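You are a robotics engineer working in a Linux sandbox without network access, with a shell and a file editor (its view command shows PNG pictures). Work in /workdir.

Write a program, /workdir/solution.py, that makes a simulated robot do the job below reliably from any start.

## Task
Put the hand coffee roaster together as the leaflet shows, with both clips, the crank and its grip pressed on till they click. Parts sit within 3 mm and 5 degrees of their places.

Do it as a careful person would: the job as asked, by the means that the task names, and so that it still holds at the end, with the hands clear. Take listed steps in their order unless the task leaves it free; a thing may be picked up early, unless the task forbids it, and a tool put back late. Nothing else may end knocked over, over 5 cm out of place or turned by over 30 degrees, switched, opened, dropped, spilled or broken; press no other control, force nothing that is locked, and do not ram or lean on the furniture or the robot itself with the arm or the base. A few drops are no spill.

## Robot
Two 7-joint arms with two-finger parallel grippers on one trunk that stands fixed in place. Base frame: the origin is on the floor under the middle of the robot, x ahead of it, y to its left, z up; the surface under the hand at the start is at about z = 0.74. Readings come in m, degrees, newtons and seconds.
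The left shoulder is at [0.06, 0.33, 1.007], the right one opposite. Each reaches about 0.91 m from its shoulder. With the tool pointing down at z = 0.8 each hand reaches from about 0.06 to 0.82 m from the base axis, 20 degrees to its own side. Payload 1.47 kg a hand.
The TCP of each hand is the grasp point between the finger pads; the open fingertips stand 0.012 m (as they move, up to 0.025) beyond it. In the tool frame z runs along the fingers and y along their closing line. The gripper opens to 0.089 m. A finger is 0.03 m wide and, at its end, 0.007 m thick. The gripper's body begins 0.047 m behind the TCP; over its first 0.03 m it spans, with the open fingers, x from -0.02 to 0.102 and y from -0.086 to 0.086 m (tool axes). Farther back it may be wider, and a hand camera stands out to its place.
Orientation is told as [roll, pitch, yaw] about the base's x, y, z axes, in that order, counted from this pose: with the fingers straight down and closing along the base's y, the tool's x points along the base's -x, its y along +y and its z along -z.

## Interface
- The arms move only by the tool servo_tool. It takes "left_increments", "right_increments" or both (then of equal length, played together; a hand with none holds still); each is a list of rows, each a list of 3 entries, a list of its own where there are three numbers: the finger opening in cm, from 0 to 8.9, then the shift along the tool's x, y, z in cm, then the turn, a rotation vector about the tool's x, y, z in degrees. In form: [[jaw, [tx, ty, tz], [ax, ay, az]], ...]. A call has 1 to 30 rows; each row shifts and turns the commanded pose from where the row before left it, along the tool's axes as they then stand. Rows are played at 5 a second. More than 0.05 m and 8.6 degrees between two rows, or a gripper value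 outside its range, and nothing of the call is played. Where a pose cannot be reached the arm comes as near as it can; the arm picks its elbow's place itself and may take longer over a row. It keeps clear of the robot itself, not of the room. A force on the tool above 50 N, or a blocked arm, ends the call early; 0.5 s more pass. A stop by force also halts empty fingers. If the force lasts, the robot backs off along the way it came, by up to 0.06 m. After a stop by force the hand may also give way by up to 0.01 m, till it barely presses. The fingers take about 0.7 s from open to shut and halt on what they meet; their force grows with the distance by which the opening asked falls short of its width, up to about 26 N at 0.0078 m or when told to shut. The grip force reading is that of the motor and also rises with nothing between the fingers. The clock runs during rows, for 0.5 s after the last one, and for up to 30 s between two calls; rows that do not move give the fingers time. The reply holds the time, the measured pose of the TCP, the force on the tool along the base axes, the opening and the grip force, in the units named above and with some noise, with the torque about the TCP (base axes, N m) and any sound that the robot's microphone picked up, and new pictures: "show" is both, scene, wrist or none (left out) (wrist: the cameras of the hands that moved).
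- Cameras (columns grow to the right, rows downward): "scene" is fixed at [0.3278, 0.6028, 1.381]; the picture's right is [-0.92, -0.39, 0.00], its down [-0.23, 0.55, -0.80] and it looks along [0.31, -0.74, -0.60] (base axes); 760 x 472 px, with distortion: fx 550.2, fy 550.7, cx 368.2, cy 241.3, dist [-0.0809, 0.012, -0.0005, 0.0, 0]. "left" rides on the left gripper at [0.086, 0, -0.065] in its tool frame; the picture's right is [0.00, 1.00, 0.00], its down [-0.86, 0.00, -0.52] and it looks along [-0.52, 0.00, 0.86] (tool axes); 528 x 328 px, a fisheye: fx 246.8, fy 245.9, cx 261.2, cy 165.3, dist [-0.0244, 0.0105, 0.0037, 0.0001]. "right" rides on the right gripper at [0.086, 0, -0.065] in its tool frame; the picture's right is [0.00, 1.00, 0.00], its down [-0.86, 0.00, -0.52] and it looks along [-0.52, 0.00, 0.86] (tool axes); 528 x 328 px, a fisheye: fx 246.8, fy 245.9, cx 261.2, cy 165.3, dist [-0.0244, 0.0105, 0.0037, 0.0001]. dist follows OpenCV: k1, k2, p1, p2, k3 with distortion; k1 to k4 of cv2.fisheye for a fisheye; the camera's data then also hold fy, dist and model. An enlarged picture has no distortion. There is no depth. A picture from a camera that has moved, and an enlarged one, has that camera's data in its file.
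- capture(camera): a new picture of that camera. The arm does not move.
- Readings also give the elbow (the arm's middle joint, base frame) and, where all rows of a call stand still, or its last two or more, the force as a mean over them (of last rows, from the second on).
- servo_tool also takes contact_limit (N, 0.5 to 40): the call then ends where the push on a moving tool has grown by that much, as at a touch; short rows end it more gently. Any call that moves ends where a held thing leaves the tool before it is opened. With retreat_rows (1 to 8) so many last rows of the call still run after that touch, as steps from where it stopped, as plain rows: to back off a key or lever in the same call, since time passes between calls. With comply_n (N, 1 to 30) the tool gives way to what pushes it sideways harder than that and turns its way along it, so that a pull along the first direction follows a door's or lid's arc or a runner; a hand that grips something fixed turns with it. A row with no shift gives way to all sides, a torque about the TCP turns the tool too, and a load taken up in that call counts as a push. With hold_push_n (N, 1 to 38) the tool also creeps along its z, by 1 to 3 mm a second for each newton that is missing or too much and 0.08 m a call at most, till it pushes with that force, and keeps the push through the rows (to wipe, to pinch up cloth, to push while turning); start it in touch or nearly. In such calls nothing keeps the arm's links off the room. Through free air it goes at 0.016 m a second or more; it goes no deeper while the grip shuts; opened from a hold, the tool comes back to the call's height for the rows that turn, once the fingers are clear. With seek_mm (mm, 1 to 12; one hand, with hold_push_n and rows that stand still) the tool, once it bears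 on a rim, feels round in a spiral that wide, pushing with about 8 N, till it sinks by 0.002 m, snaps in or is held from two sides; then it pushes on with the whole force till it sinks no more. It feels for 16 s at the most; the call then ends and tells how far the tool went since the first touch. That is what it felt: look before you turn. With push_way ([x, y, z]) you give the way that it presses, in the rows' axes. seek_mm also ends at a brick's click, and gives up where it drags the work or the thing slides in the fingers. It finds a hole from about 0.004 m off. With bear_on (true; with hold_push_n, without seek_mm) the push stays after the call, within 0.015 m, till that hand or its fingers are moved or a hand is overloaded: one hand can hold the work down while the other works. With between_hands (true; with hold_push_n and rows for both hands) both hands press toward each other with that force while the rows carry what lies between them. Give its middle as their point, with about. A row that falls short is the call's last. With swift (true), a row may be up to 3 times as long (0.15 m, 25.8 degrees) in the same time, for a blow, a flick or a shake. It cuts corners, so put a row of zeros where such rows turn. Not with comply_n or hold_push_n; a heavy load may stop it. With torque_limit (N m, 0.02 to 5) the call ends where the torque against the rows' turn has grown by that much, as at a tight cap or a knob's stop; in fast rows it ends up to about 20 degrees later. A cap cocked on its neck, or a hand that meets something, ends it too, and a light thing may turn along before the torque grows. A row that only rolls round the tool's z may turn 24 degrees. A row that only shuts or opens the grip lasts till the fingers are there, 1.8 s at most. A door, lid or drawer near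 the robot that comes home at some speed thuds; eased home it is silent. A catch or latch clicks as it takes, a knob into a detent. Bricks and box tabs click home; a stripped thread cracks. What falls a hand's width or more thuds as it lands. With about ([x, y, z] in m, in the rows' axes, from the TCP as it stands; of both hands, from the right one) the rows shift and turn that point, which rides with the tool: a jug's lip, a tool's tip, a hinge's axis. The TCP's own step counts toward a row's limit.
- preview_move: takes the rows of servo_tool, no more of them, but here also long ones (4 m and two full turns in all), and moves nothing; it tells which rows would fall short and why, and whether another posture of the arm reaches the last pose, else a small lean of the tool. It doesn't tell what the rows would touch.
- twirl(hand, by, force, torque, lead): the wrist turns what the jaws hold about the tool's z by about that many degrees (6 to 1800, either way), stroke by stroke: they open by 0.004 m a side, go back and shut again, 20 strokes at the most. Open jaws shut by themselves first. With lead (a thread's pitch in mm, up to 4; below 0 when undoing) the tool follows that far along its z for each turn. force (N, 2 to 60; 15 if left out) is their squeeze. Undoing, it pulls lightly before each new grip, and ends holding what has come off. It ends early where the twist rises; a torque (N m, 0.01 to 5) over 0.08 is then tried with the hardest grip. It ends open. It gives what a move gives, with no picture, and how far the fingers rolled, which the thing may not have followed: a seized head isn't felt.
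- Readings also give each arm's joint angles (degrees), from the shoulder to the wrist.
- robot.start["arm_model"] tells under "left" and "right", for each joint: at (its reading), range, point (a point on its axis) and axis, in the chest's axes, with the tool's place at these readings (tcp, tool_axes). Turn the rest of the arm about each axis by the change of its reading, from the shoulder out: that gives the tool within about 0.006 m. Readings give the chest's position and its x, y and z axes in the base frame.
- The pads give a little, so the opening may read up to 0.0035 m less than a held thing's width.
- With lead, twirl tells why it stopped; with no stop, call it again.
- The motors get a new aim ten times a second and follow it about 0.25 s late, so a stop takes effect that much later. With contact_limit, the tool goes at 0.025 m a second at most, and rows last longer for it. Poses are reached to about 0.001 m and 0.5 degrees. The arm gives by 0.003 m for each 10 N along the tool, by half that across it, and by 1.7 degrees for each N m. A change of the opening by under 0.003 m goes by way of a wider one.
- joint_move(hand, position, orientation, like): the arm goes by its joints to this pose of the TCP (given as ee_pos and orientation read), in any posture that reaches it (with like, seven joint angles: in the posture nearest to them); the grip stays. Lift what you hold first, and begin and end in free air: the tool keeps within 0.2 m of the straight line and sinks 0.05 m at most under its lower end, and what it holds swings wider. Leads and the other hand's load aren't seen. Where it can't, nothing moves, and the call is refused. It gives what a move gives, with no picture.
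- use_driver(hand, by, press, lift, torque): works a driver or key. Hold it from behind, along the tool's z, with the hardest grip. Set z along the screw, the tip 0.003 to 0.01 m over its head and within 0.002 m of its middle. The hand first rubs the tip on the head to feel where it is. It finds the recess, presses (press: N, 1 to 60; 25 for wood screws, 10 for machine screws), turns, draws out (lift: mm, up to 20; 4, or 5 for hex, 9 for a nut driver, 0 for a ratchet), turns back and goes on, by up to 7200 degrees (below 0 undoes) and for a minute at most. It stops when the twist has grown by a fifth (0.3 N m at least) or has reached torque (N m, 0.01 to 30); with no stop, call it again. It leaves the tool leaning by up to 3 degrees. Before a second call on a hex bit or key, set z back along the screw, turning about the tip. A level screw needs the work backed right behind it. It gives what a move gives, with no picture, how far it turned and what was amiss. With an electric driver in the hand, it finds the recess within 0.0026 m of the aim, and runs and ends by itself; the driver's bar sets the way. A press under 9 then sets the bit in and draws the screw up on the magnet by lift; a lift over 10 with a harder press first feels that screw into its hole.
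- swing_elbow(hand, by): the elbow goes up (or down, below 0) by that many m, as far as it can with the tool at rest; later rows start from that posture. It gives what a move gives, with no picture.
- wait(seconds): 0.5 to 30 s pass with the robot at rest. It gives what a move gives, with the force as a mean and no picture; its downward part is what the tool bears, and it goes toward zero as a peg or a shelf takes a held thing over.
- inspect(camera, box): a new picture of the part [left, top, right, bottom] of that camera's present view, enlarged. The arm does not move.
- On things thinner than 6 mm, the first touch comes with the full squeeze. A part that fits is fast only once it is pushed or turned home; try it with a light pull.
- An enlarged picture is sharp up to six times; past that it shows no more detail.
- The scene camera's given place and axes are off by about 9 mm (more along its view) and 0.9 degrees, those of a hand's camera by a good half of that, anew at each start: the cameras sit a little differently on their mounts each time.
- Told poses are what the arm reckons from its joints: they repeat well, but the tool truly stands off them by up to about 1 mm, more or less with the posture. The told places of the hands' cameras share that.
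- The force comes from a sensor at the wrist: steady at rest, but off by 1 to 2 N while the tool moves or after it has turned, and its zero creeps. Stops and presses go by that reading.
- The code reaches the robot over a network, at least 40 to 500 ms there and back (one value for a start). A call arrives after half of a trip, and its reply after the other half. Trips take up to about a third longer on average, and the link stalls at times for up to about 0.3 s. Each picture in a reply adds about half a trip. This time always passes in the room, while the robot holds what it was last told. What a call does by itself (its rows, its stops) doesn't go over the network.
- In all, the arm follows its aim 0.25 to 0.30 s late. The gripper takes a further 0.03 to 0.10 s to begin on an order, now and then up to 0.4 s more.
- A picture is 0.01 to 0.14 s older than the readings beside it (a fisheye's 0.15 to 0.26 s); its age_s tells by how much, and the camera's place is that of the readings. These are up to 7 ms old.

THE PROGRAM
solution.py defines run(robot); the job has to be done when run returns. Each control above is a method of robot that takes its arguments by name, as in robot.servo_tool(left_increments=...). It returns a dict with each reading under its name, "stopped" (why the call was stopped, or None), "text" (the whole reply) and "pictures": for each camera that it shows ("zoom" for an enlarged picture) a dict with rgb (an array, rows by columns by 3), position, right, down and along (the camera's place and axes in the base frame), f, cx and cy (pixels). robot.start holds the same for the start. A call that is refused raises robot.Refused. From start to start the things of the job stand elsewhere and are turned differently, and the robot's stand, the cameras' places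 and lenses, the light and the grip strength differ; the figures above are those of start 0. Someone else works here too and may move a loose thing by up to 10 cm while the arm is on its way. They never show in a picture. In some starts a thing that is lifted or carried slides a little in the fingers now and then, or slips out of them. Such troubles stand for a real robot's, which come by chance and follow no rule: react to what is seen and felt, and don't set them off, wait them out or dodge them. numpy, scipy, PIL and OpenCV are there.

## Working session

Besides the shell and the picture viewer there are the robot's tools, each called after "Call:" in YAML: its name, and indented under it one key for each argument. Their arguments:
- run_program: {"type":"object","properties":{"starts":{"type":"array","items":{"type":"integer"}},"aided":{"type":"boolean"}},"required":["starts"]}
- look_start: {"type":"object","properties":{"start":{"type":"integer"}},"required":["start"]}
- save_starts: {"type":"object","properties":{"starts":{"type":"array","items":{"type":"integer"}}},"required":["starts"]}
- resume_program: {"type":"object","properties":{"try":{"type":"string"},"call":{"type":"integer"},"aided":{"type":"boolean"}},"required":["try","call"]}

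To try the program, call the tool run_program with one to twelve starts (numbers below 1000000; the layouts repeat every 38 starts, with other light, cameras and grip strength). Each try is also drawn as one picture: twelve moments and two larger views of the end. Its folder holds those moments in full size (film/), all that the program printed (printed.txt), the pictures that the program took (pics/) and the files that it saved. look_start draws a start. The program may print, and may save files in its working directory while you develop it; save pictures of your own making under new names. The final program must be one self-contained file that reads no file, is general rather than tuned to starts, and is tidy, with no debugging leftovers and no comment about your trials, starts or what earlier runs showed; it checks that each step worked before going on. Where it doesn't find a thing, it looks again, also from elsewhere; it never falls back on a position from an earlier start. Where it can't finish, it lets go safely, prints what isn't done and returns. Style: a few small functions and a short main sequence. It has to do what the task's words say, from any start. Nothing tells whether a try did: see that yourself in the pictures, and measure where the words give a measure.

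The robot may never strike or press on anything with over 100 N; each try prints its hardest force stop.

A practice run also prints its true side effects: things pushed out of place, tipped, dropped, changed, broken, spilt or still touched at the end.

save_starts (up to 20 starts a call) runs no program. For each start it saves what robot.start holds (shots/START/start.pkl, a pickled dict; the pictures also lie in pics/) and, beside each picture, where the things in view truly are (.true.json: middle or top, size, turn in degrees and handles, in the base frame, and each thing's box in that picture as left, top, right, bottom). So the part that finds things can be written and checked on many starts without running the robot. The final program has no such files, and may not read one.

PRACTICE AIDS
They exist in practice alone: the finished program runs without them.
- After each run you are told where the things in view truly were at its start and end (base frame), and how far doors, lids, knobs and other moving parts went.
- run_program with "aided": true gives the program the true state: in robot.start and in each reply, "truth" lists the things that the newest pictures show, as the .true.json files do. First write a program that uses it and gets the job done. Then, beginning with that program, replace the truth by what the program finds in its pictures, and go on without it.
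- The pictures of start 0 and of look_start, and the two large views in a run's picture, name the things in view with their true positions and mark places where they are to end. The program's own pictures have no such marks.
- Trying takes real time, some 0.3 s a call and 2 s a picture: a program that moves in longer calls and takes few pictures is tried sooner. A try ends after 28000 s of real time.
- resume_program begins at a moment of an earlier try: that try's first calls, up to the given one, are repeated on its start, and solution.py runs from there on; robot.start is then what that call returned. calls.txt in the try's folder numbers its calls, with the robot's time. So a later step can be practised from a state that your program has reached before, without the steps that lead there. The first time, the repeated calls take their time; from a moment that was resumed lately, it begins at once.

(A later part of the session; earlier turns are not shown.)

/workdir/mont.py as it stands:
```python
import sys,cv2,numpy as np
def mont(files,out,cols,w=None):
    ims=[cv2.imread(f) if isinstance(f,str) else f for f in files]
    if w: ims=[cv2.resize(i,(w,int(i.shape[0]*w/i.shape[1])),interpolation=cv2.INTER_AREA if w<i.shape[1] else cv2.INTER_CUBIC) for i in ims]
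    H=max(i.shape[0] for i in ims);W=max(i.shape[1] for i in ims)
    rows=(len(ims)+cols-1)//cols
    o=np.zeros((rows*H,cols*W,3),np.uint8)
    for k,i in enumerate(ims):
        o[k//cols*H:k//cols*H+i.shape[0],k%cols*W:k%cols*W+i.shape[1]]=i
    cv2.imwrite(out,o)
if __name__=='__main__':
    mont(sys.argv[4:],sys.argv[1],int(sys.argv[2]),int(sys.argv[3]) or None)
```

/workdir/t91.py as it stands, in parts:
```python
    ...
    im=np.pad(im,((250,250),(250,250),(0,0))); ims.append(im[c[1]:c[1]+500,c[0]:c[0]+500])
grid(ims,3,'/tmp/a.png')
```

View /tmp/e1.png

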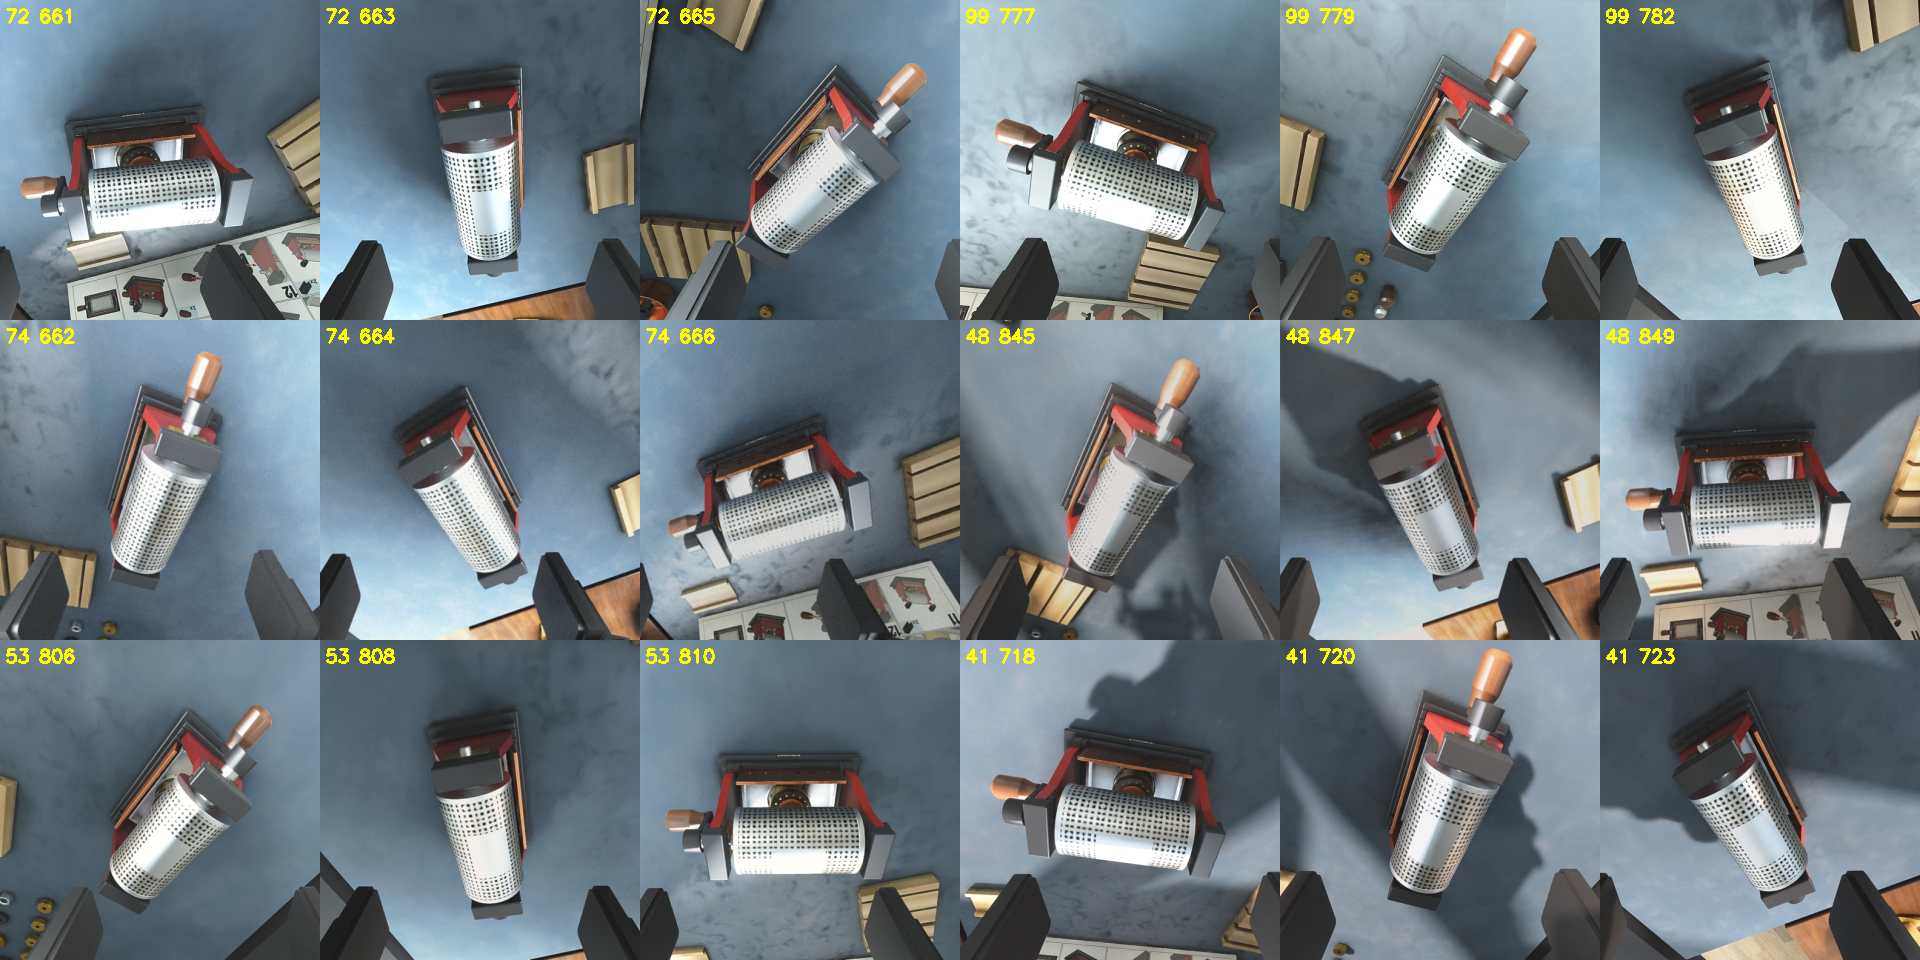

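View /tmp/e2.png

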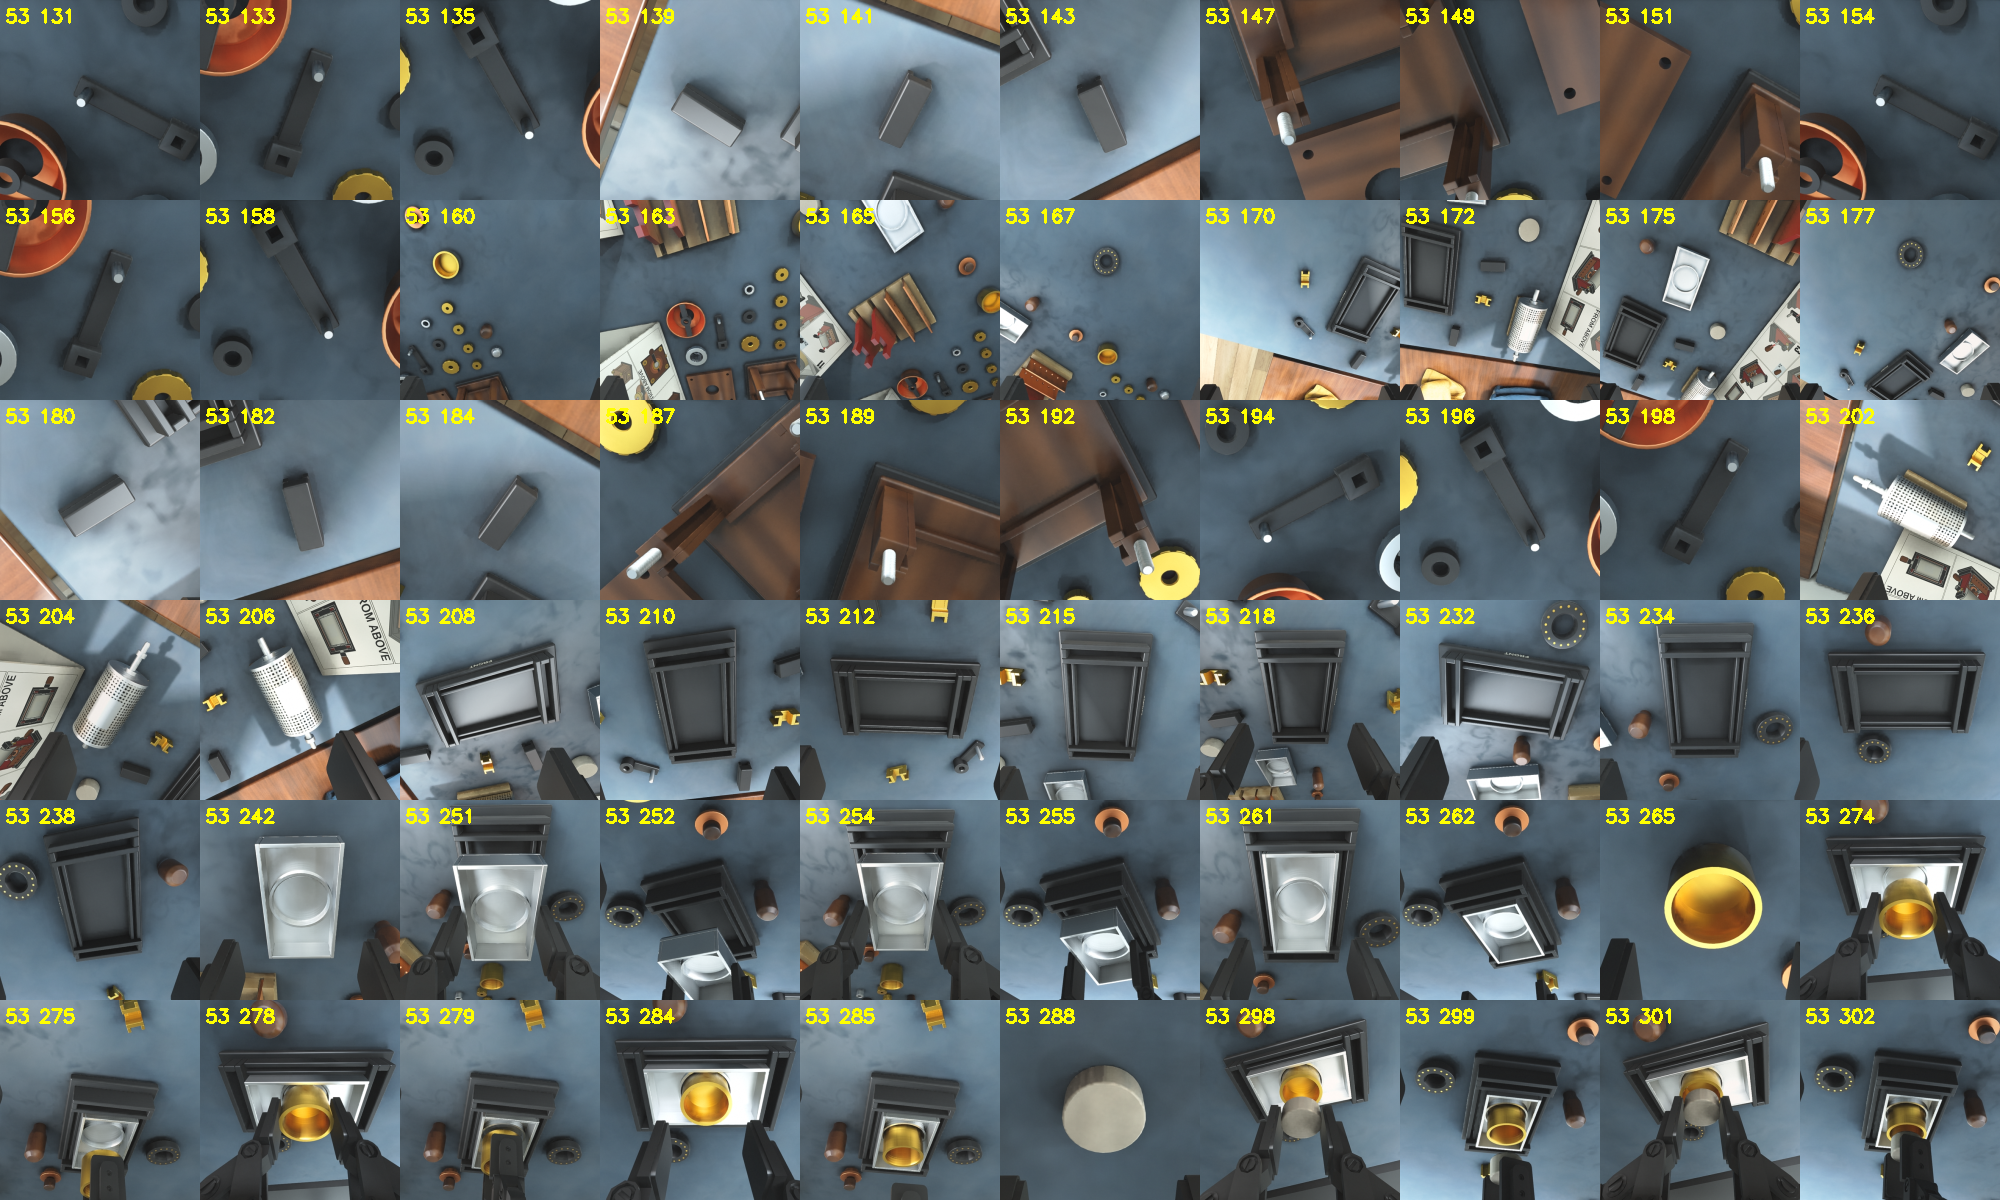

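```bash
cd /workdir && python3 - <<'E'
import glob,cv2
from mont import mont
def ps(s): return sorted(glob.glob(f'runs/024_start{s}/pics/*_zoom.png'),key=lambda p:int(p.split('/')[-1].split('_')[0]))
def lab(p,s,w,crop=None):
    im=cv2.imread(p)
    if crop: h=im.shape[0]; im=im[int(crop[1]*h):int(crop[3]*h),int(crop[0]*h):int(crop[2]*h)]
    im=cv2.convertScaleAbs(cv2.resize(im,(w,w),interpolation=cv2.INTER_CUBIC),alpha=1.3)
    cv2.putText(im,f'{s} '+p.split("/")[-1].split('_')[0],(5,22),0,0.6,(0,255,255),2); return im
mont([*[lab(p,53,420) for p in ps(53)[105:107]],lab(ps(72)[-3],72,420,(.25,.3,.65,.7))],'/tmp/a.png',3)
E
```

```text
(no output)
```

View /tmp/a.png

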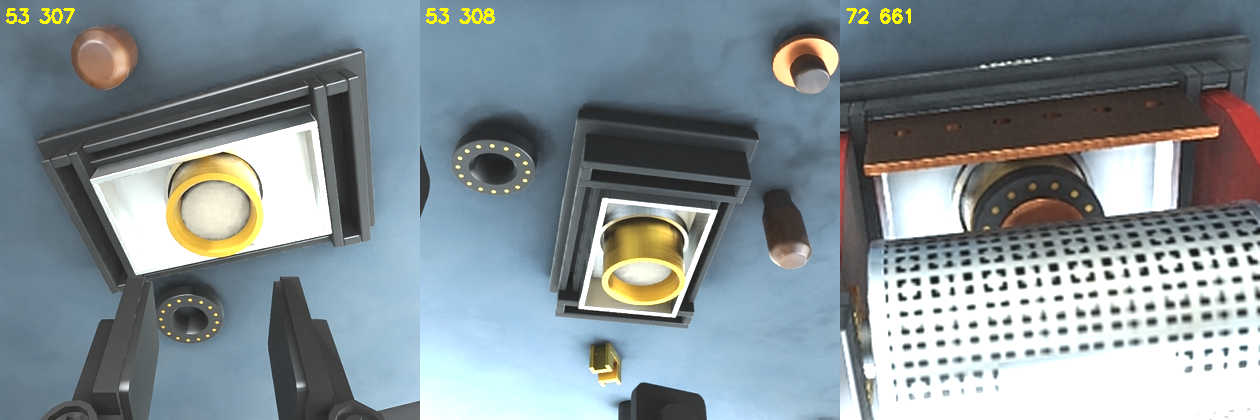

